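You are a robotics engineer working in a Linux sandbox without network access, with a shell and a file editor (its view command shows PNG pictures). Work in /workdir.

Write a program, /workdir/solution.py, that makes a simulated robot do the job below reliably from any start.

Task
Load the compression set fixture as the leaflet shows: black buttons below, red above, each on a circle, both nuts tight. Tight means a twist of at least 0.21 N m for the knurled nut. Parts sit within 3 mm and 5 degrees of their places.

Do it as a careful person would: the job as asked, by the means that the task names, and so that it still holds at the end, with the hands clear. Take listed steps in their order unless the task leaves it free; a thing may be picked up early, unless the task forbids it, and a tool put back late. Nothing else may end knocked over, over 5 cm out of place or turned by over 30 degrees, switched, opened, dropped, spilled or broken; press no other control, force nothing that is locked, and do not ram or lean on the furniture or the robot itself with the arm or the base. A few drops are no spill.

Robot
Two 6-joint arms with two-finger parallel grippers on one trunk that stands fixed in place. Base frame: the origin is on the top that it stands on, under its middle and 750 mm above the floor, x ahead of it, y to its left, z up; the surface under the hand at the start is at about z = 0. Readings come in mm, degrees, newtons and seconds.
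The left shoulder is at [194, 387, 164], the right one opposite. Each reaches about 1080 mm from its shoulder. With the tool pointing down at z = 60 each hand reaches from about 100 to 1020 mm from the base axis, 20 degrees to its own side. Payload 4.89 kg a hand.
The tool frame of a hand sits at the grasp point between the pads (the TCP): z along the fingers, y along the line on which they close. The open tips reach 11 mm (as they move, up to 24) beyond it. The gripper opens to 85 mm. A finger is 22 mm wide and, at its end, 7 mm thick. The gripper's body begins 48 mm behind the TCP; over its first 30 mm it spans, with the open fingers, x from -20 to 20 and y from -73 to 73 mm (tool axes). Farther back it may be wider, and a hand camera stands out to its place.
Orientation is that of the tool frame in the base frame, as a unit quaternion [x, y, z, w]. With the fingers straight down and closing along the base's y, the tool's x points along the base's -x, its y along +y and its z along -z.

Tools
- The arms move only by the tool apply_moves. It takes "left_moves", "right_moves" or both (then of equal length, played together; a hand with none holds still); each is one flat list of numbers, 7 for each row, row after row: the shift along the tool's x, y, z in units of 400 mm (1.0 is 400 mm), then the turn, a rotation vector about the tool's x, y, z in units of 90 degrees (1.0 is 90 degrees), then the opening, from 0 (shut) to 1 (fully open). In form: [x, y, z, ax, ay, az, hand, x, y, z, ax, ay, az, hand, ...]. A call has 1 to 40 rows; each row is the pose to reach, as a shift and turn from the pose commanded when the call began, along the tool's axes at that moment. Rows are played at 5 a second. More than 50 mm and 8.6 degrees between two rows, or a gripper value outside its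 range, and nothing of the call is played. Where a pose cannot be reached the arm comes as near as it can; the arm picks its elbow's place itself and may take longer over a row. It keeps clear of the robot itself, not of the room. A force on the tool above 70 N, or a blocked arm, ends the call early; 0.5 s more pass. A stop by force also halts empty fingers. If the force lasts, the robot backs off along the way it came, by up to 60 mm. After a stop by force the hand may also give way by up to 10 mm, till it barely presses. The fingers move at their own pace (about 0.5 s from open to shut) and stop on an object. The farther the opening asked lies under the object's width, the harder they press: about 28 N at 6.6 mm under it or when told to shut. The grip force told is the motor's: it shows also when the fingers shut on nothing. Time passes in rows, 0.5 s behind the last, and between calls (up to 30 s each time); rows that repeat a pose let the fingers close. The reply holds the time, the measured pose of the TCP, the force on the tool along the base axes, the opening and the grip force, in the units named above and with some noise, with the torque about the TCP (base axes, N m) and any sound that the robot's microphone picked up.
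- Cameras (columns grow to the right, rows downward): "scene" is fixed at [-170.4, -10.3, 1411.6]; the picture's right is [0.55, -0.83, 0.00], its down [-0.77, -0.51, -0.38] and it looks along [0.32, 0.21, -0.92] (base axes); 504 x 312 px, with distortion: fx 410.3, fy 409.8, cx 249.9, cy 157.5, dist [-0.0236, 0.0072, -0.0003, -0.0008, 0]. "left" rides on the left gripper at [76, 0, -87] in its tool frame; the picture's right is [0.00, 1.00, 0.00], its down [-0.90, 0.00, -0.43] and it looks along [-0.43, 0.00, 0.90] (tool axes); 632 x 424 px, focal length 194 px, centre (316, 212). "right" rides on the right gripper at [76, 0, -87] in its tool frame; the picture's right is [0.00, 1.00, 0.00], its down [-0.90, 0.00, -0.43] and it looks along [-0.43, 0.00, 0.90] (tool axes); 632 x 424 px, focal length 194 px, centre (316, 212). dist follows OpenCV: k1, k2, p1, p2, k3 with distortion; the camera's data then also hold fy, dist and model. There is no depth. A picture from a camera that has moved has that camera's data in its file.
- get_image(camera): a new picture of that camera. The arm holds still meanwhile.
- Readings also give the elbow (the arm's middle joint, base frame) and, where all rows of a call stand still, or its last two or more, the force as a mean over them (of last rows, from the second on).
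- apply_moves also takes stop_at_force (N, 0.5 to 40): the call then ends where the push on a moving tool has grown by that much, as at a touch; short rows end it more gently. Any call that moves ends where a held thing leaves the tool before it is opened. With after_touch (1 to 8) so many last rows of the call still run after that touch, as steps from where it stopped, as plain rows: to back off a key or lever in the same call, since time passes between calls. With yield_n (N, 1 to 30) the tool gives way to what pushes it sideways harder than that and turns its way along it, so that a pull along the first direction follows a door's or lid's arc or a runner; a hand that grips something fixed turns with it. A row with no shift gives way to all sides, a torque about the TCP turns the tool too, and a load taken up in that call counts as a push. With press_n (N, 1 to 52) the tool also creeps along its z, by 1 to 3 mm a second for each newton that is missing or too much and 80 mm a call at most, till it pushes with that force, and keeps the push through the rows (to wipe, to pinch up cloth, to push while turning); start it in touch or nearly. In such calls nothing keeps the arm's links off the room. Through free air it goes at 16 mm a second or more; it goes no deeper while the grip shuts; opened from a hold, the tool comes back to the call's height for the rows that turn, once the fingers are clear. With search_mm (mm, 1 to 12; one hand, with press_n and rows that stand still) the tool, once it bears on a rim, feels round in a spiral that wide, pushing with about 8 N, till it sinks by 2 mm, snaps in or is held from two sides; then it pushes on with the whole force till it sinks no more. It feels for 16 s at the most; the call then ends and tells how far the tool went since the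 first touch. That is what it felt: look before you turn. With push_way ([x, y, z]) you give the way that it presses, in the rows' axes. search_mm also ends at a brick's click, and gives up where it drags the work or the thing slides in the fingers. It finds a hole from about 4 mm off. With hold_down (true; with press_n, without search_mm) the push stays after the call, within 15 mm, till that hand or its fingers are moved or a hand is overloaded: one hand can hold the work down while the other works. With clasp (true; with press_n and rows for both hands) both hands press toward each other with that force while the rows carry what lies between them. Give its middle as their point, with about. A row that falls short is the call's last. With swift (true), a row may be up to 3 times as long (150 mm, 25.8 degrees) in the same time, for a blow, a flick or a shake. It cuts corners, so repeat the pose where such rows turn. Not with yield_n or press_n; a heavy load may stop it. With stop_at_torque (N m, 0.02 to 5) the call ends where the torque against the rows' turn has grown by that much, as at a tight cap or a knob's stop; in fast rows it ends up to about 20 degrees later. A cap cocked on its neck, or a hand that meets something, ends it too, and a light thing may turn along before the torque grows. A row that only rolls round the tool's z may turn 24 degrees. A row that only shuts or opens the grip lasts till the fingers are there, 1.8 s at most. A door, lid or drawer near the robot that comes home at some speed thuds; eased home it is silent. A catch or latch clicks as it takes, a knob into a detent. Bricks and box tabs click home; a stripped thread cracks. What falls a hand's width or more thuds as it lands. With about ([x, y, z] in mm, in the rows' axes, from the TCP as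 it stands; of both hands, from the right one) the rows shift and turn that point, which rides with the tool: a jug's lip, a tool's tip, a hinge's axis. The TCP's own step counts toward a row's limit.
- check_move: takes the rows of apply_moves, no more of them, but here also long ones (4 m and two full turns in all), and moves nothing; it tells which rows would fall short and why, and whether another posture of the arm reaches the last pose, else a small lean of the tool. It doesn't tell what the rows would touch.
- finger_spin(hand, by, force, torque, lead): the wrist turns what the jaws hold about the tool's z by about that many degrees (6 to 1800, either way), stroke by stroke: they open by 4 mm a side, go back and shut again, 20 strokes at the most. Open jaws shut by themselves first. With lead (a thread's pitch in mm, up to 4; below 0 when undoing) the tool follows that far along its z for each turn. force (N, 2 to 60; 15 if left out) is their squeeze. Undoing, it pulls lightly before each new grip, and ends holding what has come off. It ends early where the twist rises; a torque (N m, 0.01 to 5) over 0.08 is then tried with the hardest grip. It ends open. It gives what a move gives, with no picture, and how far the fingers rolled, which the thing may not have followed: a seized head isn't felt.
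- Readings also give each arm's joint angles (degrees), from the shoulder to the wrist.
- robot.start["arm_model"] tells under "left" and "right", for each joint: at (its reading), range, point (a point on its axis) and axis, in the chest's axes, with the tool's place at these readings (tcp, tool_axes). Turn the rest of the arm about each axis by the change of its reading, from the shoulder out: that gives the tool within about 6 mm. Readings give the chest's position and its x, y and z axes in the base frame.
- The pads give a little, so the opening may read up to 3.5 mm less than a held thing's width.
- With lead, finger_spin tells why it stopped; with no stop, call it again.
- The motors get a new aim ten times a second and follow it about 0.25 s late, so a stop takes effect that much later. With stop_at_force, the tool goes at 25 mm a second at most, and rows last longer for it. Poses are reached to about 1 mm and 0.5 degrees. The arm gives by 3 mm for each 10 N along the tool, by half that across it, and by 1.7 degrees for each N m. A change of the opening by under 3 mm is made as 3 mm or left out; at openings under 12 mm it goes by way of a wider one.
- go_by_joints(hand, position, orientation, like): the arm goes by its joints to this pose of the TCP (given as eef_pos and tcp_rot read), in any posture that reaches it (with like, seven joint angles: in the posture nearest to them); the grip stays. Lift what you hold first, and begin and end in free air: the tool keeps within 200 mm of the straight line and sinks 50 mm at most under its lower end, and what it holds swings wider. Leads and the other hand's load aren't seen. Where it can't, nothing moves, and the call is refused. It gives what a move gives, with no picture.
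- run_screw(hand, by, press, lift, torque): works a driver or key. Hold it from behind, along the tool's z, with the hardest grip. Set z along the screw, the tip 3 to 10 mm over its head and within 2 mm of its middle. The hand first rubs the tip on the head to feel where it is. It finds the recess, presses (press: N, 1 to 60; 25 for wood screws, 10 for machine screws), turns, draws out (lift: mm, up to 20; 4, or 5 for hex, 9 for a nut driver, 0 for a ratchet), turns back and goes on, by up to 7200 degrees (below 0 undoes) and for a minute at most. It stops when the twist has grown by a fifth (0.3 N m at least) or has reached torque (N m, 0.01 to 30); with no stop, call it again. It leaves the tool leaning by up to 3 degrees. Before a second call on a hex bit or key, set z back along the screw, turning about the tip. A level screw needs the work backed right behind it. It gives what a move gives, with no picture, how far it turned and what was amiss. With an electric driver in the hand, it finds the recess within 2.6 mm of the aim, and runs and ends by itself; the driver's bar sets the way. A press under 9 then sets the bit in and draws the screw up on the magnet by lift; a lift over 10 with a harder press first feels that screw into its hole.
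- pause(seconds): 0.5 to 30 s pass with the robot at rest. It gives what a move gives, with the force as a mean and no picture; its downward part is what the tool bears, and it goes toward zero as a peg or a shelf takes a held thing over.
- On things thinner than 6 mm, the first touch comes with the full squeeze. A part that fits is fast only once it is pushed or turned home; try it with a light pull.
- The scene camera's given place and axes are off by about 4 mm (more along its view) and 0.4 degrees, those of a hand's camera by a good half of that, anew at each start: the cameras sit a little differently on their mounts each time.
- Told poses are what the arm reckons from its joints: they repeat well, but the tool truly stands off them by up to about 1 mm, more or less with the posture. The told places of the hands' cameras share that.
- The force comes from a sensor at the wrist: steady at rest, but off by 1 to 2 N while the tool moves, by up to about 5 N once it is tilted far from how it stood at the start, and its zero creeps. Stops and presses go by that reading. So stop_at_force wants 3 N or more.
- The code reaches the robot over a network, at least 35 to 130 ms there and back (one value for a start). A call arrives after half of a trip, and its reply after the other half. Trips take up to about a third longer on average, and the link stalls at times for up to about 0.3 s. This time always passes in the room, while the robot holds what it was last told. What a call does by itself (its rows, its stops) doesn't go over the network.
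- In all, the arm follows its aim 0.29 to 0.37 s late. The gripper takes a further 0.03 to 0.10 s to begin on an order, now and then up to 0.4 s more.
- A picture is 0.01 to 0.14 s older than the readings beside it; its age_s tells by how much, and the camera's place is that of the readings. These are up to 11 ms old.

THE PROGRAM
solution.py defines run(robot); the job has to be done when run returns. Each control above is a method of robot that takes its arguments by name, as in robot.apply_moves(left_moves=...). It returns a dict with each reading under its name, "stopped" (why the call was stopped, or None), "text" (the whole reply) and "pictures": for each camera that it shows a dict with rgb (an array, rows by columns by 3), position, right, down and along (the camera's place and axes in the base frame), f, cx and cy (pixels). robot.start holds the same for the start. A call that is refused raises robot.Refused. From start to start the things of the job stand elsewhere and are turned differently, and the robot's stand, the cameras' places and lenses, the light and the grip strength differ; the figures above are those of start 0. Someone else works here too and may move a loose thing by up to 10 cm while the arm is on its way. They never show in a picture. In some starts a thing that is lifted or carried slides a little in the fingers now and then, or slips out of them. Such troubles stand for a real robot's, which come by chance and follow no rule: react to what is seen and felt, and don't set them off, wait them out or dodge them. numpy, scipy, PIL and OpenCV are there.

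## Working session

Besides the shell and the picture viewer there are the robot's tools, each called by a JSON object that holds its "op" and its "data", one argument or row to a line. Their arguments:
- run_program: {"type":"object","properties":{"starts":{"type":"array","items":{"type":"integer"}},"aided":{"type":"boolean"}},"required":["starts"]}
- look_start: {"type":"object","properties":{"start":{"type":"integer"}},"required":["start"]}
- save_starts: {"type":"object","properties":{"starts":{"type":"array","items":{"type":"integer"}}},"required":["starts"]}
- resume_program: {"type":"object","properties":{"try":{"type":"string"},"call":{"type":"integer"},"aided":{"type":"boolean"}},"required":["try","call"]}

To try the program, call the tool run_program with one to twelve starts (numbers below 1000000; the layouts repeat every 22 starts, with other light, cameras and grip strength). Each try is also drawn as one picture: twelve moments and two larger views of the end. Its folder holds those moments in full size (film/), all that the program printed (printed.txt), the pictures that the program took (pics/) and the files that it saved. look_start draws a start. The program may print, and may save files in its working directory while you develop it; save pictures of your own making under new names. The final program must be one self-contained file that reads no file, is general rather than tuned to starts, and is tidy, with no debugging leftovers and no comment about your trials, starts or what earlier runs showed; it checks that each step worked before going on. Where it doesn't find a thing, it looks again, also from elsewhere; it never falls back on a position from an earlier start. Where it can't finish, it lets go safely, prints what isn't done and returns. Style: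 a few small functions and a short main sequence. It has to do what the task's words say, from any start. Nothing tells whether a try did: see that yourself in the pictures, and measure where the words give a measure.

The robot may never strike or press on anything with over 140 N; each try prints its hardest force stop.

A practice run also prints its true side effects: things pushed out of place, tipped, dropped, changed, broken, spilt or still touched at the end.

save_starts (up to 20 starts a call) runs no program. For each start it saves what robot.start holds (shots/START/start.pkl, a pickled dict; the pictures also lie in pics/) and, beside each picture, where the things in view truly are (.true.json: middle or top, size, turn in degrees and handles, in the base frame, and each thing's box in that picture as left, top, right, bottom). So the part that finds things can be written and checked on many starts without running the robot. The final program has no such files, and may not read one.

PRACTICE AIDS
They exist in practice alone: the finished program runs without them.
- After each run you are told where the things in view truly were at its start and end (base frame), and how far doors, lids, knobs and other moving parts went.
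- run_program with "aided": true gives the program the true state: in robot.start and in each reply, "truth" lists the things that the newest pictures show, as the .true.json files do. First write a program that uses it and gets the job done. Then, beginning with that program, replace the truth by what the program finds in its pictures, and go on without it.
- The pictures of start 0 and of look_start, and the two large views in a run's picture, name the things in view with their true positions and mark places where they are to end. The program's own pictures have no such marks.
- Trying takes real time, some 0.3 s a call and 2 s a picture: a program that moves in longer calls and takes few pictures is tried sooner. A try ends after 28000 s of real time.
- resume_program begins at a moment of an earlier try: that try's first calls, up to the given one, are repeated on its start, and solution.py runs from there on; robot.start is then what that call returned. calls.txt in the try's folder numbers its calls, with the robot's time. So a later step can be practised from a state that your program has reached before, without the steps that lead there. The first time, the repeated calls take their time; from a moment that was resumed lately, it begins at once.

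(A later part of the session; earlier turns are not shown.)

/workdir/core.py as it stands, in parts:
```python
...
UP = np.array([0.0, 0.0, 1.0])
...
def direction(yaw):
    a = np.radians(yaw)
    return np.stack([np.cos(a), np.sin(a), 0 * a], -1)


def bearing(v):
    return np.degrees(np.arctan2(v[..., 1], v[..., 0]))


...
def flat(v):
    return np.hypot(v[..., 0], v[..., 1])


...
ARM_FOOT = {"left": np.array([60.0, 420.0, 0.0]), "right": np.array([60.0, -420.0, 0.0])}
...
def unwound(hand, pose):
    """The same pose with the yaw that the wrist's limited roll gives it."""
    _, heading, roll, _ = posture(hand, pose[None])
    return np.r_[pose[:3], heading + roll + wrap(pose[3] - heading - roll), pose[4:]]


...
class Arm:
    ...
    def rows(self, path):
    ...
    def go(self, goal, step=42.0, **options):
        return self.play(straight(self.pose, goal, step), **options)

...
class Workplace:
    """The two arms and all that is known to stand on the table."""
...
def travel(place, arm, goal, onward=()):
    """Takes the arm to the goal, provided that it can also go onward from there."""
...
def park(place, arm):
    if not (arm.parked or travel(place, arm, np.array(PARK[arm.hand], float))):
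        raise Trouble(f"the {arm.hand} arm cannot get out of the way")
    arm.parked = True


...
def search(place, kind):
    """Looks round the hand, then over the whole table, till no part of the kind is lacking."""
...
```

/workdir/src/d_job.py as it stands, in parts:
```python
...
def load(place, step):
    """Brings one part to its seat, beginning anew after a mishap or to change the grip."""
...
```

```bash
cd /workdir && f=runs/012_start1/log.txt; (sed -n 66,135p $f; echo ...; sed -n 222,262p $f; echo ...; sed -n 352,368p $f; echo ...; sed -n 415,436p $f; echo ...;  sed -n 652,690p $f) | cut -c1-215 | awk '{k=$0; sub(/#[0-9]+/,"",k); if ($2=="check") {c++; if (c>2) next} else c=0; print}' | sed 's/; the commanded pose.*//'
```

```text
  #72 check left hand would fall (row 1: the arm would meet the robot's body; short by 8.0 mm and 6.0 degrees; another post
  #73 check left hand would fall (row 1: the arm would meet the robot's body; short by 8.0 mm and 6.0 degrees; another post
  #76 t81 l12  [305.7, 611.0, 198.8] [63.5  0.3 -0.2] F [-0.4, 0.4, -0.2] T [-0.07, -0.06, 0.01] w 85.1 0.1
  #77 pic 15
  #79 t86 l23  [305.6, 611.7, 124.4] [-71.4  -0.1  -0.1] F [0.2, -0.1, -0.2] T [0.02, 0.03, 0.01] w 85.1 0.0
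  #80 pic 16
  #82 t90 l16  [305.4, 611.6, 125.3] [18.2  0.2  0.1] F [-0.1, 0.2, 0.3] T [-0.03, 0.0, 0.01] w 85.1 0.1
  #83 pic 17
  #85 t94 l16  [305.0, 612.6, 125.1] [108.6   0.1  -0.1] F [-0.1, 0.3, -0.1] T [-0.04, -0.01, 0.0] w 85.1 0.0
  #86 pic 18
  #88 t98 l16  [305.6, 611.5, 124.8] [-161.5    0.1    0. ] F [-0.2, 0.7, -0.2] T [-0.09, -0.02, 0.0] w 85.1 0.1
  #89 pic 19
  #91 t100 l5  [305.9, 611.9, 199.7] [-161.5   -0.2   -0.3] F [-0.4, 0.2, 0.2] T [-0.03, -0.06, 0.0] w 85.1 0.1
  #92 pic 20
  > adjust_camera list6 platen[305.44 611.91  14.  ]y94.4 -> ([ 1.4   1.13  6.3  -0.13  0.09  0.01],platen[309.68 613.32  14.  ]y94.5)
< calibrate None
> load  (ring,-76.00,17.00)
  > fetch  (ring,-76.00,17.00)
    > hover  right list72
      > park  left
        #94 t105 l14  [-30.9, 820.4, 333.5] [179.    0.2  -0.3] F [-0.2, 0.0, 0.5] T [0.02, -0.01, 0.0] w 85.1 0.1
        #95 t108 l13  [-350.0, 668.8, 431.5] [165.1  -0.1   0.2] F [0.1, 0.7, 0.0] T [-0.09, 0.01, 0.01] w 85.1 0.1
      < park None
      #97 t113 r20  [383.8, 178.5, 106.8] [30.3 -0.2  0.2] F [-0.1, -0.3, 0.7] T [0.02, -0.01, 0.0] w 35.3 0.0
    < hover [385.44 177.61  25.47  30.     0.     0.  ]
    > look_closely  right ring[385.44 177.61   0.  ]y0.0
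      #98 pic 21
    < look_closely ring[383.85 177.49   0.  ]y0.0
    > hover  right ([383.85 177.49  25.47  30.     0.     0.  ]) -> [383.85 177.49  25.47  30.     0.     0.  ]
    #99 t115 r4  [383.5, 176.9, 51.6] [29.7  0.1  0.1] F [0.3, -0.4, 0.4] T [0.03, 0.05, 0.01] w 35.3 0.0
    #100 t117 r8 {'stop_at_force': 8} [383.9, 177.2, 26.1] [30.3  0.1  0.1] F [0.5, -0.2, 0.3] T [0.02, 0.07, 0.0] w 35.3 0.1
    #101 t119 r4  [383.9, 177.2, 26.2] [30.3  0.1  0.1] F [0.4, -0.3, 0.6] T [0.01, 0.06, 0.01] w 23.1 30.6
    #102 t120 r4  [384.2, 178.1, 105.1] [29.7  0.1 -0.1] F [0.1, 0.2, 0.0] T [-0.04, 0.01, -0.02] w 23.1 31.7
  < fetch (right,(0.00,0.00))
  > deliver  (ring,-76.00,17.00) right (0.00,0.00)
    > hover  right list6
      #103 check right hand would fal (row 24: the arm would meet the other arm; short by 17.0 mm and 8.0 degrees; no clear post
      #104 check right hand would fal (row 33: the arm would meet the other arm; short by 20.0 mm and 0.0 degrees; no clear post
    < hover None
    !! TROUBLE the seat of a ring cannot be reached
  > regroup 
    #119 t123 r6 {'stop_at_force': 25} [384.1, 178.2, 125.1] [29.7  0.1 -0.1] F [0.3, -0.5, -0.2] T [0.07, 0.05, -0.02] w 23.1 31.5
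    > set_aside  right
      > hover  right ([389.94 194.89  26.2   30.     0.08   0.14],[389.97 194.88  26.2   45.     0.08   0.14],[390.   194.88  26.2   60.     0.08   0.14])
        #121 t125 r5  [389.8, 195.0, 106.0] [30.2  0.1 -0.1] F [-0.3, 0.3, 0.3] T [-0.04, -0.05, 0.01] w 23.1 30.9
      < hover [389.94 194.89  26.2   30.     0.08   0.14]
      > put right ring[390. 195.   0.]y0.0 [389.94 194.89  26.2   30.     0.08   0.14]
        #122 t126 r4  [389.9, 194.9, 48.2] [30.2 -0.1  0.1] F [0.4, -0.1, 0.3] T [0.0, 0.05, 0.01] w 23.1 30.9
        > lower right [389.94 194.89  26.2   30.     0.08   0.14]
          #123 t128 r5 {'stop_at_force': 8} [389.7, 194.6, 38.0] [30.2 -0.1  0.1] F [0.4, -0.3, 0.1] T [0.04, 0.07, 0.0] w 23.1 31.3
          #124 t131 r13 {'stop_at_force': 5} [389.9, 195.2, 26.2] [29.7  0.2  0.5] F [0.0, -0.1, 1.1] T [0.03, 0.01, 0.01] w 23.1 31.4 stopped in row 12 (right hand): force
        < lower None
        #125 t132 r4  [389.9, 195.2, 26.2] [29.7  0.2  0.5] F [0.4, -0.1, 0.6] T [0.02, 0.04, 0.02] w 34.3 0.1
        #126 t134 r4  [390.3, 194.6, 106.2] [30.3 -0.   0.1] F [0.3, -0.6, 0.2] T [0.08, 0.03, -0.01] w 34.3 0.0
      < put None
...
      #172 pic 31
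    < look_closely black[334.78  73.27   0.  ]y0.0
    > hover  right ([334.78  73.27  25.19  75.     0.     0.  ]) -> [334.78  73.27  25.19  75.     0.     0.  ]
    #173 t212 r4  [335.2, 72.9, 51.3] [75.  -0.  -0.2] F [-0.1, 0.1, 0.4] T [-0.03, -0.03, 0.0] w 40.3 0.0
    #174 t214 r8 {'stop_at_force': 8} [334.4, 73.6, 25.3] [75.  -0.  -0.2] F [0.5, 0.1, 0.7] T [-0.01, 0.06, 0.02] w 40.3 0.1
    #175 t216 r4  [334.4, 73.6, 25.5] [75.  -0.  -0.2] F [0.5, 0.0, 0.9] T [-0.03, 0.07, 0.0] w 27.7 29.7
    #176 t217 r4  [335.2, 73.3, 104.8] [75.   0.1  0.2] F [0.1, 0.3, 0.3] T [-0.05, 0.0, -0.01] w 27.7 29.7
  < fetch (right,(0.00,0.00))
  > deliver  (black,-40.00,17.00) right (0.00,0.00)
    > hover  right ([197.66 405.04  42.5  138.94  -0.02  -0.16],[197.64 404.98  42.5  153.94  -0.02  -0.16],[197.69 405.09  42.5  123.94  -0.02  -0.16],[198.06 404.8   42.5  -56.06  -0.02  -0.16])
      #178 t221 r14  [198.5, 405.2, 122.0] [138.7   0.4  -0. ] F [0.0, -0.3, 0.6] T [0.05, -0.02, -0.01] w 27.7 29.8
    < hover [197.66 405.04  42.5  138.94  -0.02  -0.16]
    #179 pic 32
    > see_fixture   -> base[210.74 367.17   0.  ]y-71.1
    > hover  right ([197.57 405.11  42.5  138.89  -0.02  -0.16],[197.56 405.05  42.5  153.89  -0.02  -0.16],[197.61 405.16  42.5  123.89  -0.02  -0.16],[197.97 404.87  42.5  -56.11  -0.02  -0.16]) -> [197.57 405.11 
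    > put right black[197.79 405.02  17.  ]y-71.1 [197.57 405.11  42.5  138.89  -0.02  -0.16]
      #180 t222 r4  [198.8, 405.5, 102.5] [138.7  -0.1  -0.1] F [-0.1, -0.3, 0.9] T [0.03, -0.02, 0.01] w 27.7 30.0 right hand out of reach, approached as far as the arm can: row 1 (row 1: the arm would meet the oth
      > lower right [197.57 405.11  42.5  138.89  -0.02  -0.16]
        #181 t223 r15 {'stop_at_force': 8} [198.8, 405.3, 102.4] [138.7  -0.1  -0.1] F [0.0, -0.1, 0.9] T [0.01, -0.01, 0.02] w 27.7 29.9 right hand out of reach, approached as far as the arm can: row 1 (row 1: the 
        #182 t224 r23 {'stop_at_force': 5} [198.7, 405.3, 102.4] [138.7  -0.1  -0.1] F [0.0, -0.3, 0.7] T [0.04, -0.01, 0.01] w 27.7 30.0 right hand out of reach, approached as far as the arm can: row 3 (row 3: the 
        #183 t225 r22 {'stop_at_force': 5} [198.8, 405.3, 102.4] [138.7  -0.1  -0.1] F [-0.1, -0.3, 0.7] T [0.04, -0.02, 0.02] w 27.7 30.3 right hand out of reach, approached as far as the arm can: row 1 (row 1: the
        !! TROUBLE a black found nothing to rest on
  > regroup 
    #184 t227 r7 {'stop_at_force': 25} [198.6, 405.2, 124.7] [138.7  -0.1  -0.1] F [0.3, 0.1, 0.4] T [-0.02, 0.06, -0.01] w 27.7 30.0
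    > set_aside  right
      > hover  right ([359.99 300.23  25.5   75.    -0.02  -0.16],[359.93 300.22  25.5   90.    -0.02  -0.16],[360.05 300.23  25.5   60.    -0.02  -0.16])
        #186 t230 r14  [359.7, 300.5, 106.0] [75.3  0.1 -0.7] F [0.1, -0.2, 0.9] T [0.02, 0.01, -0.01] w 27.7 30.1
      < hover [359.99 300.23  25.5   75.    -0.02  -0.16]
      > put right black[360. 300.   0.]y0.0 [359.99 300.23  25.5   75.    -0.02  -0.16]
        #187 t232 r4  [360.0, 300.8, 47.8] [74.8 -0.3  0. ] F [-0.2, -0.1, 0.8] T [0.01, -0.04, 0.0] w 27.7 30.3
        > lower right [359.99 300.23  25.5   75.    -0.02  -0.16]
          #188 t233 r5 {'stop_at_force': 8} [359.4, 300.0, 36.8] [75.3  0.2 -0. ] F [0.0, 0.0, 0.3] T [0.0, 0.0, 0.01] w 27.7 30.4
          #189 t236 r13 {'stop_at_force': 5} [360.2, 300.9, 25.5] [74.8  0.2  0.1] F [0.0, -0.2, 1.3] T [0.01, 0.05, 0.0] w 27.7 29.7 stopped in row 12 (right hand): force
        < lower None
        #190 t238 r4  [360.2, 300.9, 25.5] [74.8  0.2  0.1] F [0.2, -0.1, 1.0] T [0.0, 0.03, 0.0] w 38.3 0.0
        #191 t239 r4  [359.4, 300.3, 105.6] [74.8 -0.1 -0.5] F [0.1, 0.2, 0.5] T [-0.05, 0.03, -0.02] w 38.3 0.1
      < put None
    < set_aside None
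    #192 pic 33
  < regroup None
  > fetch  (black,-40.00,17.00)
...
> load  (black,40.00,17.00)
  > fetch  (black,40.00,17.00)
    > hover  right list43
      #248 t310 r15  [422.8, 239.3, 124.7] [127.5  -0.7   0.1] F [0.0, 0.2, 0.8] T [-0.06, 0.0, -0.01] w 38.3 0.0
      #249 t314 r14  [557.5, 134.8, 105.2] [60.3  0.2 -0. ] F [0.0, 0.2, 0.4] T [-0.04, 0.01, 0.0] w 38.3 0.1
    < hover [557.5  134.03  25.19  60.     0.     0.  ]
    > look_closely  right black[557.5  134.03   0.  ]y0.0
      #250 pic 43
    < look_closely black[555.4  131.82   0.  ]y0.0
    > hover  right ([555.4  131.82  25.19  60.     0.     0.  ]) -> [555.4  131.82  25.19  60.     0.     0.  ]
    #251 t316 r4  [555.8, 131.4, 51.4] [59.8 -0.2 -0.3] F [0.3, 0.3, 0.8] T [-0.05, 0.03, 0.01] w 38.3 0.1
    #252 t318 r8 {'stop_at_force': 8} [555.4, 132.2, 25.1] [60.3 -0.   0.3] F [0.3, 0.4, 0.8] T [-0.06, 0.04, 0.0] w 38.3 0.0
    #253 t319 r4  [555.4, 132.1, 25.1] [60.3 -0.   0.3] F [0.0, 0.2, 0.9] T [-0.04, 0.0, 0.0] w 21.4 0.1
    !! TROUBLE a black did not stay in the hand
  > regroup 
    #254 t321 r4  [555.4, 132.1, 25.1] [60.3 -0.   0.3] F [0.0, 0.2, 0.8] T [-0.04, 0.0, 0.0] w 32.3 0.0
    #255 t322 r4  [555.7, 132.2, 105.8] [60.3  0.2  0.1] F [0.1, -0.3, 0.6] T [0.02, 0.01, -0.01] w 32.3 0.1
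...
      #281 check right hand would fal (row 39: the arm would meet the other arm; short by 29.0 mm and 0.0 degrees; no clear post
      #282 check right hand would fal (row 12: the arm would meet the other arm; short by 7.0 mm and 0.0 degrees; no clear postu
    < hover None
    > hover  right ([306.24 601.5   37.9   94.43 -48.     0.  ],[306.24 601.5   37.9  -85.57  48.     0.  ])
      #286 t349 r12  [311.0, 542.2, 92.2] [ 94.3 -48.3  -0.2] F [0.7, 0.9, 2.2] T [-0.29, -0.02, 0.03] w 61.1 0.1
    < hover [306.24 601.5   37.9   94.43 -48.     0.  ]
    > look_closely  right platen[305.44 611.91  14.  ]y94.4
      #287 pic 48
      !! TROUBLE a platen is not where it was
  > regroup 
    #288 t352 r4  [311.0, 542.2, 92.2] [ 94.3 -48.3  -0.2] F [0.8, 0.8, 2.1] T [-0.27, -0.01, 0.04] w 72.3 0.0
    #289 t353 r3  [312.9, 518.4, 113.7] [ 94.3 -48.3  -0.2] F [1.0, 1.1, 1.3] T [-0.22, 0.03, 0.05] w 72.3 0.0
    #290 pic 49
  < regroup None
  > fetch  (platen,0.00,29.50)
    > search  platen
      #291 pic 50
      #293 t358 r20  [531.6, 80.5, 331.2] [ 0.3  0.  -0.2] F [-0.3, 0.6, -0.1] T [-0.1, -0.03, 0.01] w 85.1 0.1
      #294 pic 51
      #296 t362 r9  [350.0, 20.4, 219.9] [-0.1  0.2  0.1] F [0.2, 0.7, 0.6] T [-0.12, 0.03, 0.0] w 85.1 0.0
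...
      #435 pic 72
    < look_closely red[330.92 374.29   0.  ]y0.0
    > hover  right ([330.92 374.29  25.19  75.     0.     0.  ]) -> [330.92 374.29  25.19  75.     0.     0.  ]
    #436 t543 r4  [331.0, 374.7, 51.0] [74.7  0.   0. ] F [0.0, 0.3, 0.5] T [-0.05, -0.02, 0.0] w 39.6 0.0
    #437 t546 r8 {'stop_at_force': 8} [330.8, 373.8, 25.1] [75.2  0.   0. ] F [0.1, 0.6, 0.3] T [-0.1, 0.01, 0.01] w 39.6 0.1
    #438 t547 r4  [330.8, 373.8, 25.2] [75.2  0.   0. ] F [0.0, 0.5, 0.7] T [-0.09, -0.01, 0.01] w 27.7 29.5
    #439 t549 r4  [330.9, 374.3, 105.5] [75.2  0.   0. ] F [0.2, 0.6, 0.1] T [-0.1, 0.02, 0.01] w 27.7 30.5
  < fetch (right,(0.00,0.00))
  > deliver  (red,-40.00,37.50) right (0.00,0.00)
    > hover  right list10
      #441 t552 r14  [198.9, 405.6, 142.5] [138.1   0.1  -0.3] F [0.0, -0.1, 0.5] T [0.03, -0.02, -0.01] w 27.7 30.4
    < hover [198.18 405.19  62.7  138.65   0.     0.  ]
    #442 pic 73
    > see_fixture   -> base[210.68 367.48   0.  ]y-71.4
    > hover  right list10 -> [198.31 405.06  62.7  138.58   0.     0.  ]
    > put right red[197.93 405.39  37.5 ]y-71.4 [198.31 405.06  62.7  138.58   0.     0.  ]
      #443 t554 r4  [197.7, 405.6, 102.3] [138.5   0.3   0. ] F [0.1, 0.1, 0.7] T [-0.03, 0.0, 0.02] w 27.7 30.6 right hand out of reach, approached as far as the arm can: row 2 (row 2: the arm would meet the other 
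      > lower right [198.31 405.06  62.7  138.58   0.     0.  ]
        #444 t556 r9 {'stop_at_force': 8} [199.1, 405.4, 75.3] [138.5  -0.3   0.2] F [-0.1, 0.3, 0.6] T [-0.05, -0.03, 0.03] w 27.7 30.4
        #445 t558 r14 {'stop_at_force': 5} [197.9, 405.1, 65.6] [138.5  -0.3   0.2] F [-0.1, 0.4, 0.5] T [-0.07, -0.03, 0.02] w 27.7 30.6 right hand out of reach, approached as far as the arm can: row 9 (row 9: the 
        !! TROUBLE a red found nothing to rest on
  > regroup 
    #446 t560 r14 {'stop_at_force': 25} [197.9, 404.9, 76.0] [138.5  -0.3   0.2] F [-0.6, 0.4, 0.1] T [-0.08, -0.08, -0.01] w 27.7 30.6 right hand out of reach, approached as far as the arm can: row 3 (row 3: the ar
    > set_aside  right
      > hover  right ([330.  359.5  25.2  90.    0.    0. ],[329.87 359.52  25.2   75.     0.     0.  ],[329.75 359.57  25.2   60.     0.     0.  ])
        #447 check right hand would fal (row 1: the arm would meet the other arm; short by 36.0 mm and 0.0 degrees; another postur
        #448 check right hand would fal (row 1: the arm would meet the other arm; short by 25.0 mm and 0.0 degrees; another postur
      < hover None
      > hover  right ([329.87 344.52  25.2   75.     0.     0.  ],[330.  344.5  25.2  90.    0.    0. ],[329.75 344.57  25.2   60.     0.     0.  ])
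        #456 check right hand would fal (row 1: the arm would meet the other arm; short by 36.0 mm and 0.0 degrees; another postur
        #457 check right hand would fal (row 1: the arm would meet the other arm; short by 25.0 mm and 0.0 degrees; another postur
```

```bash
cd /workdir && f=runs/012_start1/log.txt; grep -n "out of reach" $f | cut -c1-420 | sed "s/F \[.*\] w/ /" | head; sed -n 136,160p $f | cut -c1-170;  sed -n 275,300p $f | cut -c1-170; sed -n 395,412p $f | cut -c1-190; ls runs/012_start1/film
```

```text
49:  #55 t76 l21  [211.6, 369.2, 340.6] [38.1 -0.2 -0.1]   85.1 0.1 left hand out of reach, approached as far as the arm can: row 15 (row 15: the arm would meet the robot's body; short by 35.0 mm and 0.0 degrees)
238:      #180 t222 r4  [198.8, 405.5, 102.5] [138.7  -0.1  -0.1]   27.7 30.0 right hand out of reach, approached as far as the arm can: row 1 (row 1: the arm would meet the other arm; short by 10.0 mm and 0.0 degrees)
240:        #181 t223 r15 {'stop_at_force': 8} [198.8, 405.3, 102.4] [138.7  -0.1  -0.1]   27.7 29.9 right hand out of reach, approached as far as the arm can: row 1 (row 1: the arm would meet the other arm; short by 4.0 mm and 0.0 degrees)
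241:        #182 t224 r23 {'stop_at_force': 5} [198.7, 405.3, 102.4] [138.7  -0.1  -0.1]   27.7 30.0 right hand out of reach, approached as far as the arm can: row 3 (row 3: the arm would meet the other arm; short by 4.0 mm and 0.0 degrees)
242:        #183 t225 r22 {'stop_at_force': 5} [198.8, 405.3, 102.4] [138.7  -0.1  -0.1]   27.7 30.3 right hand out of reach, approached as far as the arm can: row 1 (row 1: the arm would meet the other arm; short by 36.0 mm and 0.0 degrees)
668:      #443 t554 r4  [197.7, 405.6, 102.3] [138.5   0.3   0. ]   27.7 30.6 right hand out of reach, approached as far as the arm can: row 2 (row 2: the arm would meet the other arm; short by 18.0 mm and 0.0 degrees)
671:        #445 t558 r14 {'stop_at_force': 5} [197.9, 405.1, 65.6] [138.5  -0.3   0.2]   27.7 30.6 right hand out of reach, approached as far as the arm can: row 9 (row 9: the arm would meet the other arm; short by 3.0 mm and 0.0 degrees)
674:    #446 t560 r14 {'stop_at_force': 25} [197.9, 404.9, 76.0] [138.5  -0.3   0.2]   27.7 30.6 right hand out of reach, approached as far as the arm can: row 3 (row 3: the arm would meet the other arm; short by 5.0 mm and 0.0 degrees)
1569:    #1176 t613 r12 {'stop_at_force': 25} [197.9, 404.9, 81.2] [138.5  -0.3   0.2]   27.7 30.9 right hand out of reach, approached as far as the arm can: row 2 (row 2: the arm would meet the other arm; short by 4.0 mm and 0.0 degrees)
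2464:  #1906 t665 r13 {'stop_at_force': 6} [197.9, 404.9, 81.0] [138.5  -0.3   0.2]   27.7 30.3 right hand out of reach, approached as far as the arm can: row 2 (row 2: the arm would meet the other arm; short by 5.0 mm and 0.0 degrees)
    < set_aside None
    #127 pic 22
  < regroup None
  > fetch  (ring,-76.00,17.00)
    > hover  right list72
      #129 t138 r7  [373.9, 186.1, 105.2] [ 29.7 -12.   -0.1] F [0.0, -0.2, 0.7] T [0.02, -0.03, -0.01] w 34.3 0.1
    < hover [388.35 194.03  27.24  30.   -12.     0.  ]
    > look_closely  right ring[390.01 194.99   0.  ]y0.0
      #130 pic 23
    < look_closely ring[390.   195.37   0.  ]y0.0
    > hover  right ([388.35 194.41  27.24  30.   -12.     0.  ]) -> [388.35 194.41  27.24  30.   -12.     0.  ]
    #131 t139 r4  [383.0, 191.1, 52.5] [ 30.1 -12.    0.1] F [0.2, 0.0, 1.1] T [-0.01, 0.02, -0.02] w 34.3 0.1
    #132 t142 r8 {'stop_at_force': 8} [388.1, 194.9, 27.9] [ 30.1 -12.    0.1] F [0.4, -0.3, 0.8] T [0.02, 0.03, -0.02] w 34.3 0.0
    #133 t143 r4  [388.1, 195.0, 28.0] [ 30.1 -12.    0.1] F [0.7, -0.2, 1.0] T [-0.01, 0.08, -0.02] w 23.1 31.7
    #134 t145 r4  [374.3, 186.5, 105.3] [ 30.1 -12.    0.1] F [0.2, -0.2, -0.1] T [0.01, 0.01, -0.03] w 23.1 31.6
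  < fetch (right,(-12.00,0.00))
  > deliver  (ring,-76.00,17.00) right (-12.00,0.00)
    > hover  right ([188.08 438.68  45.   168.88 -12.04   0.1 ],[187.94 438.22  45.   153.88 -12.04   0.1 ],[188.1  439.16  45.   183.88 -12.04   0.1 ],[187.69 437.82  45
      #136 t150 r24  [205.7, 436.2, 122.3] [168.3 -12.1   0.3] F [0.7, 0.1, 1.0] T [0.0, 0.07, 0.02] w 23.1 30.9
    < hover [188.08 438.68  45.   168.88 -12.04   0.1 ]
    #137 pic 24
    > see_fixture   -> base[210.59 367.09   0.  ]y-71.1
    > hover  right ([187.8  438.69  45.   168.87 -12.04   0.1 ],[187.66 438.24  45.   153.87 -12.04   0.1 ],[187.81 439.17  45.   183.87 -12.04   0.1 ],[187.4  437.83  45
    > put right ring[185.99 439.    17.  ]y-71.1 [187.8  438.69  45.   168.87 -12.04   0.1 ]
      #138 t152 r3  [188.2, 437.7, 107.5] [169.3 -12.1   0.3] F [0.4, 0.2, 0.3] T [-0.02, 0.05, 0.02] w 23.1 31.1
      #198 check right hand would fal (row 15: the arm would meet the other arm; short by 18.0 mm and 0.0 degrees; another postu
      #199 check right hand would fal (row 19: the arm would meet the other arm; short by 18.0 mm and 0.0 degrees; another postu
      #200 check right hand would fal (row 20: the arm would meet the other arm; short by 18.0 mm and 0.0 degrees; another postu
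      #201 check right hand would fal (row 16: the arm would meet the other arm; short by 10.0 mm and 0.0 degrees; no clear post
      #202 check right hand would fal (row 20: the arm would meet the other arm; short by 10.0 mm and 0.0 degrees; no clear post
      #203 check right hand would fal (row 21: the arm would meet the other arm; short by 10.0 mm and 0.0 degrees; no clear post
      #205 t252 r12  [197.9, 406.3, 122.6] [123.4   0.2   0.1] F [0.2, -0.3, 0.4] T [0.03, 0.03, 0.0] w 27.7 29.9
    < hover [197.82 404.99  42.   123.89   0.41   0.03]
    #206 pic 35
    > see_fixture   -> base[210.83 367.11   0.  ]y-71.1
    > hover  right ([197.9  404.93  42.   138.91   0.41   0.03],[197.91 404.94  42.   153.91   0.41   0.03],[197.9  404.92  42.   123.91   0.41   0.03],[197.83 404.97  42
      #207 check right hand would fal (row 6: the arm would meet the other arm; short by 11.0 mm and 0.0 degrees; another postur
      #208 check right hand would fal (row 6: the arm would meet the other arm; short by 11.0 mm and 0.0 degrees; another postur
      #209 check right hand would fal (row 6: the arm would meet the other arm; short by 11.0 mm and 0.0 degrees; another postur
      #210 check right hand would fal (row 8: the arm would meet the other arm; short by 12.0 mm and 0.0 degrees; no clear postu
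      #211 check right hand would fal (row 8: the arm would meet the other arm; short by 12.0 mm and 0.0 degrees; no clear postu
      #212 check right hand would fal (row 8: the arm would meet the other arm; short by 12.0 mm and 0.0 degrees; no clear postu
    < hover [197.9  404.92  42.   123.91   0.41   0.03]
    > put right black[197.86 404.95  17.  ]y-71.1 [197.9  404.92  42.   123.91   0.41   0.03]
      #213 t254 r4  [197.5, 405.1, 63.7] [124.5   0.2   0.1] F [-0.1, 0.0, 0.5] T [-0.02, -0.01, 0.0] w 27.7 29.8
      > lower right [197.9  404.92  42.   123.91   0.41   0.03]
        #214 t255 r5 {'stop_at_force': 8} [198.7, 405.0, 54.1] [123.9   0.6  -0.2] F [-0.1, 0.0, 1.0] T [-0.01, -0.03, 0.0] w 27.7 29.6
        #215 t258 r13 {'stop_at_force': 5} [197.7, 405.3, 42.1] [123.9   0.6  -0.2] F [0.5, -0.3, 0.9] T [0.01, 0.04, 0.01] w 27.7 29.7 stopped in row 12 (right hand): fo
      < lower None
      #216 t260 r4  [197.8, 405.3, 42.1] [123.9   0.6  -0.2] F [0.1, 0.2, 0.5] T [-0.03, 0.02, 0.02] w 38.3 0.0
      #217 t261 r4  [197.8, 405.5, 122.4] [123.9   0.3   0.2] F [0.1, 0.4, 0.4] T [-0.06, 0.02, -0.02] w 38.3 0.0
        #269 t342 r13 {'stop_at_force': 5} [223.0, 329.5, 42.8] [108.8  -0.6   0.3] F [-0.2, 0.5, 1.1] T [-0.1, 0.03, 0.0] w 27.1 29.9 stopped in row 11 (right hand): force; the commanded po
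      < lower None
      #270 t343 r4  [223.0, 329.6, 42.8] [108.8  -0.3   0.6] F [0.1, 0.4, 0.6] T [-0.08, 0.01, 0.01] w 38.3 0.1
      #271 t345 r4  [223.9, 329.5, 122.3] [108.8  -0.2  -0. ] F [0.1, 0.3, 0.6] T [-0.03, -0.01, -0.01] w 38.3 0.1
    < put None
    #272 pic 47
    > see_fixture   -> base[210.69 367.85   0.  ]y-71.3
  < deliver None
< load None
> load  (platen,0.00,29.50)
  > fetch  (platen,0.00,29.50)
    > hover  right ([214.01 595.07  39.16  94.46 -36.     0.  ],[214.01 595.07  39.16 -85.54  36.     0.  ],[214.35 590.66  37.9  -85.54  48.     0.  ],[214.35 590.66  37.9   94.46 -48.     
      #273 check right hand would fal (row 6: the arm would meet the other arm; short by 23.0 mm and 4.0 degrees; no clear postu
      #274 check right hand would fal (row 9: the arm would meet the other arm; short by 21.0 mm and 4.0 degrees; no clear postu
      #275 check right hand would fal (row 15: the arm would meet the other arm; short by 21.0 mm and 0.0 degrees; no clear post
      #276 check right hand would fal (row 32: the arm would meet the other arm; short by 21.0 mm and 0.0 degrees; no clear post
      #277 check right hand would fal (row 33: the arm would meet the other arm; short by 23.0 mm and 0.0 degrees; no clear post
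      #278 check right hand would fal (row 35: the arm would meet the other arm; short by 17.0 mm and 0.0 degrees; no clear post
00_0s.png
01_24s.png
02_64s.png
03_94s.png
04_121s.png
05_171s.png
06_214s.png
07_296s.png
08_368s.png
09_459s.png
10_627s.png
11_677s.png
```

View /workdir/runs/012_start1/film.png

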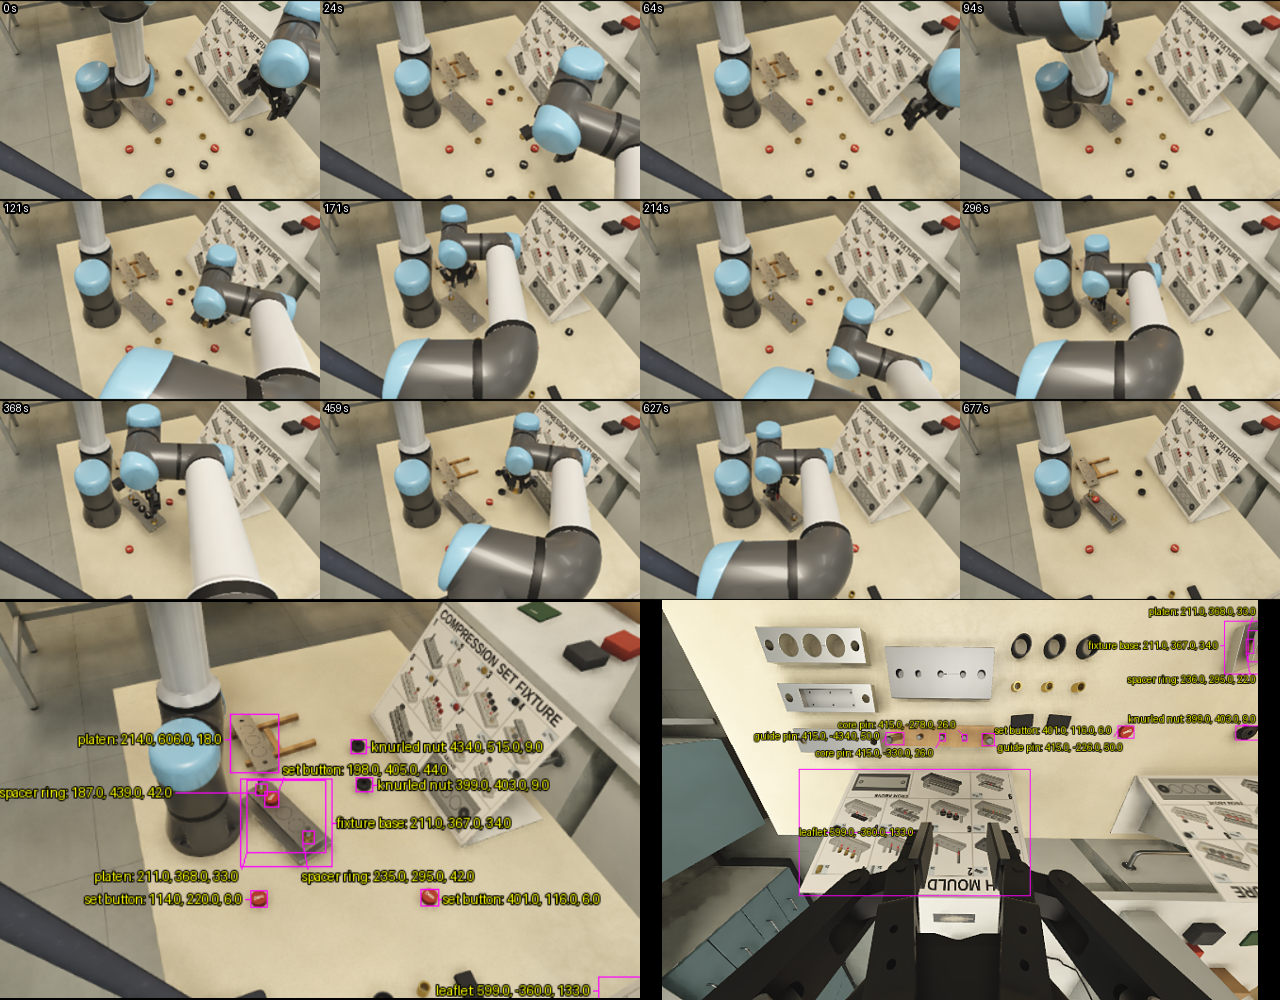

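```bash
cd /workdir
python3 - <<'E'
import pickle,numpy as np
d=pickle.load(open('shots/1/start.pkl','rb'))
m=d['arm_model']
for h in m:
    print(h)
    x=m[h]
    if isinstance(x,dict):
        for k,v in x.items(): print('  ',k,v)
    else: print(x)
E
grep -n "check" runs/012_start1/log.txt | sed -n '1,14p' | cut -c1-160; sed -n 40,52p runs/012_start1/log.txt | cut -c1-200
```

```text
left
   at [-75.73, -14.04, 0.0, 107.7, 93.66, 90.0, -75.73]
   range [[-170.0, 170.0], [-95.0, 112.0], [0.0, 0.0], [2.0, 164.0], [-66.0, 273.0], [-170.0, 170.0], [-175.0, 175.0]]
   point [[60.0, 420.0, 0.0], [193.7, 386.0, 0.0], [193.7, 386.0, 0.0], [41.4, 318.4, 412.3], [137.8, 697.5, 387.3], [260.9, 666.2, 387.3], [285.5, 763.1, 287.3]]
   axis [[0.0, 0.0, -1.0], [-0.9692, 0.2464, 0.0], [0.0, 0.0, 0.0], [-0.9692, 0.2464, 0.0], [0.9692, -0.2464, 0.0], [0.2464, 0.9692, 0.0], [0.0, -0.0001, 1.0]]
   slides [False, False, False, False, False, False, False]
   tcp [285.5, 763.1, 145.3]
   tool_axes [[-1.0, 0.0, 0.0], [0.0, 1.0, 0.0001], [0.0, 0.0001, -1.0]]
right
   at [38.23, 18.79, 0.0, 78.25, 97.05, 90.02, 38.23]
   range [[-170.0, 170.0], [-95.0, 112.0], [0.0, 0.0], [2.0, 164.0], [-66.0, 273.0], [-170.0, 170.0], [-175.0, 175.0]]
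   point [[60.0, -420.0, 0.0], [-25.4, -311.6, 0.0], [-25.4, -311.6, 0.0], [163.2, -329.8, 402.4], [468.9, -89.1, 354.3], [390.3, 10.7, 354.3], [468.9, 72.6, 254.3]]
   axis [[0.0, 0.0, 1.0], [-0.6188, 0.7856, 0.0], [0.0, 0.0, 0.0], [-0.6188, 0.7856, 0.0], [0.6188, -0.7856, 0.0], [-0.7856, -0.6188, -0.0001], [0.0003, -0.0002, -1.0]]
   slides [False, False, False, False, False, False, False]
   tcp [468.9, 72.5, 112.3]
   tool_axes [[-1.0, 0.0001, -0.0003], [0.0001, 1.0, -0.0002], [0.0003, -0.0002, -1.0]]
46:  #51 check left hand would fall (row 31: the arm would meet the robot's body; short by 18.0 mm and 3.0 degrees; no clear p
47:  #52 check left hand would fall (row 31: the arm would meet the robot's body; short by 14.0 mm and 3.0 degrees; no clear p
51:  #57 check left hand would fall (row 1: the arm would meet the robot's body; short by 30.0 mm and 6.0 degrees; another pos
52:  #58 check left hand would fall (row 1: the arm would meet the robot's body; short by 29.0 mm and 6.0 degrees; another pos
53:  #59 check left hand would fall (row 1: the arm would meet the robot's body; short by 29.0 mm and 6.0 degrees; another pos
54:  #60 check left hand would fall (row 1: the arm would meet the robot's body; short by 17.0 mm and 6.0 degrees; another pos
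55:  #61 check left hand would fall (row 1: the arm would meet the robot's body; short by 22.0 mm and 6.0 degrees; another pos
56:  #62 check left hand would fall (row 1: the arm would meet the robot's body; short by 15.0 mm and 6.0 degrees; another pos
57:  #63 check left hand would fall (row 1: the arm would meet the robot's body; short by 32.0 mm and 1.0 degrees; another pos
58:  #64 check left hand would fall (row 1: the arm would meet the robot's body; short by 32.0 mm and 0.0 degrees; another pos
59:  #65 check left hand would fall (row 1: the arm would meet the robot's body; short by 32.0 mm and 0.0 degrees; another pos
60:  #66 check left hand would fall (row 1: the arm would meet the robot's body; short by 20.0 mm and 6.0 degrees; another pos
61:  #67 check left hand would fall (row 1: the arm would meet the robot's body; short by 16.0 mm and 6.0 degrees; another pos
62:  #68 check left hand would fall (row 1: the arm would meet the robot's body; short by 14.0 mm and 6.0 degrees; another pos
< calibrate None
> calibrate  left
  > park  right
    #49 t64 r17  [464.8, -11.1, 313.4] [88.9 -0.1 -0.2] F [0.5, -0.1, 0.4] T [0.0, 0.08, 0.0] w 85.1 0.0
    #50 t68 r16  [436.6, -286.0, 398.8] [-0.2  0.   0. ] F [0.7, 0.0, 0.5] T [-0.02, 0.11, -0.01] w 85.1 0.1
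  < park None
  #51 check left hand would fall (row 31: the arm would meet the robot's body; short by 18.0 mm and 3.0 degrees; no clear p
  #52 check left hand would fall (row 31: the arm would meet the robot's body; short by 14.0 mm and 3.0 degrees; no clear p
  #54 t73 l21  [252.6, 636.9, 373.4] [88.9 -0.2  0.3] F [-0.3, 0.1, -0.2] T [-0.01, -0.03, -0.01] w 85.1 0.0
  #55 t76 l21  [211.6, 369.2, 340.6] [38.1 -0.2 -0.1] F [0.1, 0.3, 0.3] T [-0.05, 0.01, 0.01] w 85.1 0.1 left hand out of reach, approached as far as the arm can: row 15 (row 15: the arm would meet th
  #56 pic 14
  #57 check left hand would fall (row 1: the arm would meet the robot's body; short by 30.0 mm and 6.0 degrees; another pos
  #58 check left hand would fall (row 1: the arm would meet the robot's body; short by 29.0 mm and 6.0 degrees; another pos
```

```bash
cd /workdir && cat core.py > solution.py && cat >> solution.py <<'E'

import pickle
def probe(arm, far, near):
    far = unwound(arm.hand, far); near = np.r_[near[:3], far[3:]]
    mid = (arm.pose + far) / 2; mid[2] = max(mid[2], 150)
    try: t = arm.robot.check_move(**arm.rows(np.array([mid, far, near])))["text"]
    except arm.robot.Refused as e: t = 'REF ' + str(e)
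    m = re.search(r"\(row (\d+): ([^;]*); short by ([\d.]+) mm", t)
    return dict(hand=arm.hand, far=far, near=near, text=t[:260], row=m and int(m[1]), why=m and m[2], short=m and float(m[3]))
def run(robot):
    place = Workplace(robot); L, Rr = place.arms; place.furniture = []
    out = []
    Rr.go(np.array([350, -100, 350, 30, 0, 0.])); 
    travel(place, L, np.array([380, 400, 220, 0, 0, 0.]))
    F = ARM_FOOT['left']
    for z in (15, 45, 75, 105, 135, 170, 210, 260, 340):
        for yaw in range(-150, 151, 30):
            for pitch in (0, -24, 24):
                out.append(probe(L, np.r_[F + 340 * direction(0) + z * UP, yaw + 25, pitch, 0], np.r_[F + 100 * direction(0) + z * UP, 0, 0, 0]))
    park(place, L)
    travel(place, Rr, np.array([320, 250, 180, 65, 0, 0.]))
    for th in (-90, -55, -20, 10):
        for z in (25, 60, 95, 130, 170):
            for yaw in range(-90, 241, 30):
                for pitch in ((0, -18, 18) if th in (10, -55) else (0,)):
                    out.append(probe(Rr, np.r_[F + (260 if th < 0 else 205) * direction(th) + z * UP, yaw, pitch, 0], np.r_[F + 50 * direction(th) + z * UP, 0, 0, 0]))
    travel(place, Rr, np.array([300, 50, 180, 50, 0, 0.]))
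    for th in (-25, 0, 30, 60, 90):
        for z in (25, 65, 105, 160):
            for yaw in range(-90, 211, 30):
                out.append(probe(Rr, np.r_[260 * direction(th) + z * UP, yaw, 0, 0], np.r_[20 * direction(th) + z * UP, 0, 0, 0]))
    pickle.dump(out, open('probes.pkl', 'wb')); print(len(out), out[0]['text'])
E
```

```text
(no output)
```

{"op": "run_program", "data": {
  "starts": [1],
  "aided": true
}}

```text
start 1: the program ran to its end; ended at 63 s after 1007 calls; force stops 0; side effects: none; picture: runs/013_start1/film.png
truly, at the start (base frame, mm): fixture base middle [211.0, 367.0, 34.0], turned -71.0 degrees; set button middle [216.0, 87.0, 6.0], turned -178.0 degrees; set button middle [556.0, 132.0, 6.0], turned -134.0 degrees; set button middle [335.0, 73.0, 6.0], turned 136.0 degrees; spacer ring middle [456.0, 346.0, 5.0], turned -46.0 degrees; spacer ring middle [450.0, 415.0, 5.0], turned 100.0 degrees; platen middle [214.0, 606.0, 18.0], turned -86.0 degrees; set button middle [331.0, 374.0, 6.0], turned 153.0 degrees; set button middle [114.0, 220.0, 6.0], turned 178.0 degrees; set button middle [401.0, 116.0, 6.0], turned 115.0 degrees; spacer ring middle [223.0, 219.0, 5.0], turned 27.0 degrees; spacer ring middle [384.0, 177.0, 5.0], turned -74.0 degrees; platen middle [310.0, 613.0, 18.0], turned -86.0 degrees; knurled nut middle [399.0, 403.0, 9.0], turned -88.0 degrees; knurled nut middle [434.0, 515.0, 9.0], turned -151.0 degrees; rubber charge middle [380.0, -52.0, 6.0], turned -94.0 degrees
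truly, at the end (base frame, mm): fixture base middle [211.0, 367.0, 34.0], turned -71.0 degrees; set button middle [216.0, 87.0, 6.0], turned -178.0 degrees; set button middle [556.0, 132.0, 6.0], turned -134.0 degrees; set button middle [335.0, 73.0, 6.0], turned 136.0 degrees; spacer ring middle [456.0, 346.0, 5.0], turned -46.0 degrees; spacer ring middle [450.0, 415.0, 5.0], turned 100.0 degrees; platen middle [214.0, 606.0, 18.0], turned -86.0 degrees; set button middle [331.0, 374.0, 6.0], turned 153.0 degrees; set button middle [114.0, 220.0, 6.0], turned 178.0 degrees; set button middle [401.0, 116.0, 6.0], turned 115.0 degrees; spacer ring middle [223.0, 219.0, 5.0], turned 27.0 degrees; spacer ring middle [384.0, 177.0, 5.0], turned -74.0 degrees; platen middle [310.0, 613.0, 18.0], turned -86.0 degrees; knurled nut middle [399.0, 403.0, 9.0], turned -88.0 degrees; knurled nut middle [434.0, 515.0, 9.0], turned -151.0 degrees; inner tube middle [310.0, -29.0, 12.0], turned -90.0 degrees
997 left hand would fall short: row 3 (row 3: the arm would meet the robot's body; short by 159.0 mm and 0.0 degrees; no clear posture reaches the last pose from here)
```

```bash
cd /workdir && cat > t14.py <<'E'
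from core import *
import pickle,collections
np.set_printoptions(suppress=True,precision=1,linewidth=200)
O=pickle.load(open('runs/013_start1/probes.pkl','rb')); F=ARM_FOOT['left']
for o in O:
    d=o['near']-o['far']; L=np.linalg.norm(d[:3])
    o['stop']=o['near']-d*o['short']/L if o['row']==3 and 'meet' in o['why'] else None
if __name__=='__main__':
  print(collections.Counter((o['hand'],o['row'],o['why']) for o in O))
  T=collections.defaultdict(list)
  for i,o in enumerate(O):
    c=F if (o['hand']=='left' or 'other' in (o['why'] or '') or flat(o['near'][:3]-F)<60) else 0*F
    key=(o['hand'][0],'F' if c[0] else 'P',int(round(bearing(o['far'][:3]-c))),int(o['far'][4]),int(o['far'][2]))
    T[key].append(f"{flat(o['stop'][:3]-c):4.0f}" if o['stop'] is not None else '   -')
  for k in sorted(T): print(*[f'{x:>4}' for x in k],''.join(T[k]))
E
python3 t14.py
```

```text
Counter({('right', 3, "the arm would meet the robot's body"): 336, ('right', 3, 'the arm would meet the other arm'): 274, ('left', 3, "the arm would meet the robot's body"): 254, ('right', 2, 'joint 3 at its end (1 is at the shoulder)'): 47, ('right', 2, "the arm would meet the robot's body"): 38, ('left', None, None): 18, ('left', 3, 'joint 6 at its end (1 is at the shoulder)'): 12, ('left', 2, "the arm would meet the robot's body"): 10, ('left', 3, "the arm can't take that pose from this posture"): 3, ('right', 2, 'the arm would meet the other arm'): 3, ('right', None, None): 2})
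   l    F    0  -24   15    - 209 285   -   -   - 321 259 207 166 145
   l    F    0  -24   45    - 204 252 331   -   - 306 247 186 141 130
   l    F    0  -24   75    - 204 255 303   - 336 291 223 153 141 141
   l    F    0  -24  105    - 214 259 271 319 315 265 183 147 148 150
   l    F    0  -24  135    - 219 259 268 293 271 217 163 150 147 150
   l    F    0  -24  170    - 222 249 265 300 252 201 162 145 135 147
   l    F    0  -24  210    - 209 237 262 303 252 168 139 135 126 130
   l    F    0  -24  260    -   - 202 259 303 253   - 106   -   -   -
   l    F    0  -24  340    -   -   - 247 292 253   -   -   -   -   -
   l    F    0    0   15  259 259 259 259 259 259 259 259 259 259 259
   l    F    0    0   45  233 233 233 233 233 233 233 233 233 233 233
   l    F    0    0   75  197 196 208 209 196 228 225 201 209 209 196
   l    F    0    0  105  201 201 211 211 201 219 217 201 211 211 201
   l    F    0    0  135  204 204 211 211 204 204 204 204 211 211 204
   l    F    0    0  170  205 205 205 205 205 205 205 205 205 205 205
   l    F    0    0  210  204 204 204 204 204 204 204 204 204 204 204
   l    F    0    0  260  201 201 201 201 201 201 201 201 201 201 201
   l    F    0    0  340  184 184 184 184 184 184 184 184 184 184 184
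   l    F    0   24   15  321 259 207 166 145 169 199 213 285   -   -
   l    F    0   24   45  306 247 186 141 139 169 199 213 252 331   -
   l    F    0   24   75  291 223 153 142 141 165 195 209 255 303   -
   l    F    0   24  105  265 183 147 148 150 145 180 214 259 271 319
   l    F    0   24  135  208 163 150 147 150 154 160 219 259 268 293
   l    F    0   24  170  175 162 145 135 147 157 163 222 249 265 300
   l    F    0   24  210  168 139 135 126 132 147 154 209 237 262 303
   l    F    0   24  260  169 106   -   -   -   - 115 132 202 259 303
   l    F    0   24  340  169   -   -   -   -   -   -   -   - 247 292
   r    F  -90    0   25  172 155 162 173 169 134 130 135 163 173 169 155
   r    F  -90    0   60  172 156 143 154 152 130 130 130 143 154 151 156
   r    F  -90    0   95  159 146 142 150 142 125 125 125 142 150 142 146
   r    F  -90    0  130  143 126 141 149 141 110 109 108 141 149 141 133
   r    F  -90    0  170  105 101 126 133 124 101  75 101 126 133 124 101
   r    F  -55  -18   25  152 183 180 177 179 156 123 100 117 146 177 181
   r    F  -55  -18   60  160 201 180 156 160 154 130 103 124 150 160 158
   r    F  -55  -18   95  166 201 181 154 151 135  99  95 100 127 151 156
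   r    F  -55  -18  130  163 192 164 148 151 134 105  80 100 127 148 152
   r    F  -55  -18  170  145 168 139 141 138 126 108  80 102 123 139 141
   r    F  -55    0   25  150 173 162 162 179 171 133 131 133 162 179 171
   r    F  -55    0   60  152 173 162 148 160 154 130 131 133 148 160 154
   r    F  -55    0   95  148 164 151 139 151 146 126 126 127 139 151 146
   r    F  -55    0  130  138 150 134 139 150 145 117 116 114 139 150 145
   r    F  -55    0  170  105 112 100 131 139 129 105  79 100 131 139 129
   r    F  -55   18   25  131 138 135 146 177 181 152 169 155 176 179 156
   r    F  -55   18   60  130 133 131 150 160 156 151 166 159 156 160 154
   r    F  -55   18   95  121 123 120 127 151 155 148 158 151 154 151 135
   r    F  -55   18  130  105 104 100 127 148 154 141 146 141 148 151 134
   r    F  -55   18  170  108  80 102 123 139 141 121 126 117 141 138 126
   r    F  -20    0   25  167 148 176 169 162 169 167 148 135 137 162 169
   r    F  -20    0   60  147 156 179 169 146 151 147 137 135 137 146 151
   r    F  -20    0   95  151 155 176 163 142 155 151 134 134 135 142 155
   r    F  -20    0  130  151 144 160 150 144 156 151 126 126 127 144 156
   r    F  -20    0  170  143 112 122 106 139 150 143 112  88 106 139 150
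   r    F   10  -18   25    -   -   -   -   - 171 182 167 131 104   -   -
   r    F   10  -18   60    -   -   -   -   - 163 163 159 138   -   -   -
   r    F   10  -18   95    -   -   -   - 198 170 161 146 120   -   -   -
   r    F   10  -18  130    -   -   -   - 194 167 166 149 114   -   -   -
   r    F   10  -18  170    -   -   -   - 171 160 161 143 120   -   -   -
   r    F   10    0   25  198 198 198 198 198 198 198 198 198 198 198 198
   r    F   10    0   60  193 193 193 193 193 193 193 193 193 193 193 193
   r    F   10    0   95  192 192 194 192 192 192 192 192 192 192 192 192
   r    F   10    0  130  200 198 195 195 205 195 195 195 198 199 200 200
   r    F   10    0  170    -   -   -   -   -   -   -   -   -   -   -   -
   r    F   10   18   25  182 167 142 148   -   -   -   -   -   -   - 171
   r    F   10   18   60  163 159 144   -   -   -   -   -   -   -   - 163
   r    F   10   18   95  161 146 141   -   -   -   -   -   -   - 195 170
   r    F   10   18  130  166 149 121   -   -   -   -   -   -   - 164 167
   r    F   10   18  170  161 143 120   -   -   -   -   -   -   - 165 160
   r    P  -25    0   25  105  80 110  75  98 111 105  80  71  71  98
   r    P  -25    0   65   84  51 101  75  75 101  84  51  63  63  75
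   r    P  -25    0  105   79  38  92  75  63  84  79  38  55  56  63
   r    P  -25    0  160   68  29  77  71  26  72  68  29  42  42  26
   r    P    0    0   25  111 102  75 110  75 102 111 102  75  71  75
   r    P    0    0   65   97  85  43 100  44  86  97  85  58  62  58
   r    P    0    0  105   83  72  29  90  29  74  83  72  48  51  47
   r    P    0    0  160   69  48   -  77   -  48  69  48  35  38  33
   r    P   30    0   25  103 112 103  76 110  76 103 112 103  76  71
   r    P   30    0   65   79 104  80  65 103  44  79 103  80  64  64
   r    P   30    0  105   70  85  67  65  94  37  70  85  67  56  55
   r    P   30    0  160   63  74  39  66  80  28  63  74  39  44  42
   r    P   60    0   25   75 102 111 102  77 113  75 102 111 102  75
   r    P   60    0   65   47  81 103  79  85 109  47  81 104  79  68
   r    P   60    0  105   44  78  89  68  92  99  44  78  89  68  62
   r    P   60    0  160   42  78  80  37  90  77  41  78  80  42  50
   r    P   90    0   25  174 174   -   - 174 174 174 174   -   - 174
   r    P   90    0   65  171 171 171 171 171 171 171 171 171 171 171
   r    P   90    0  105  167 167 167 167 167 167 167 167 167 167 167
   r    P   90    0  160  148 148 148 148 148 148 148 148 148 148 148
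```

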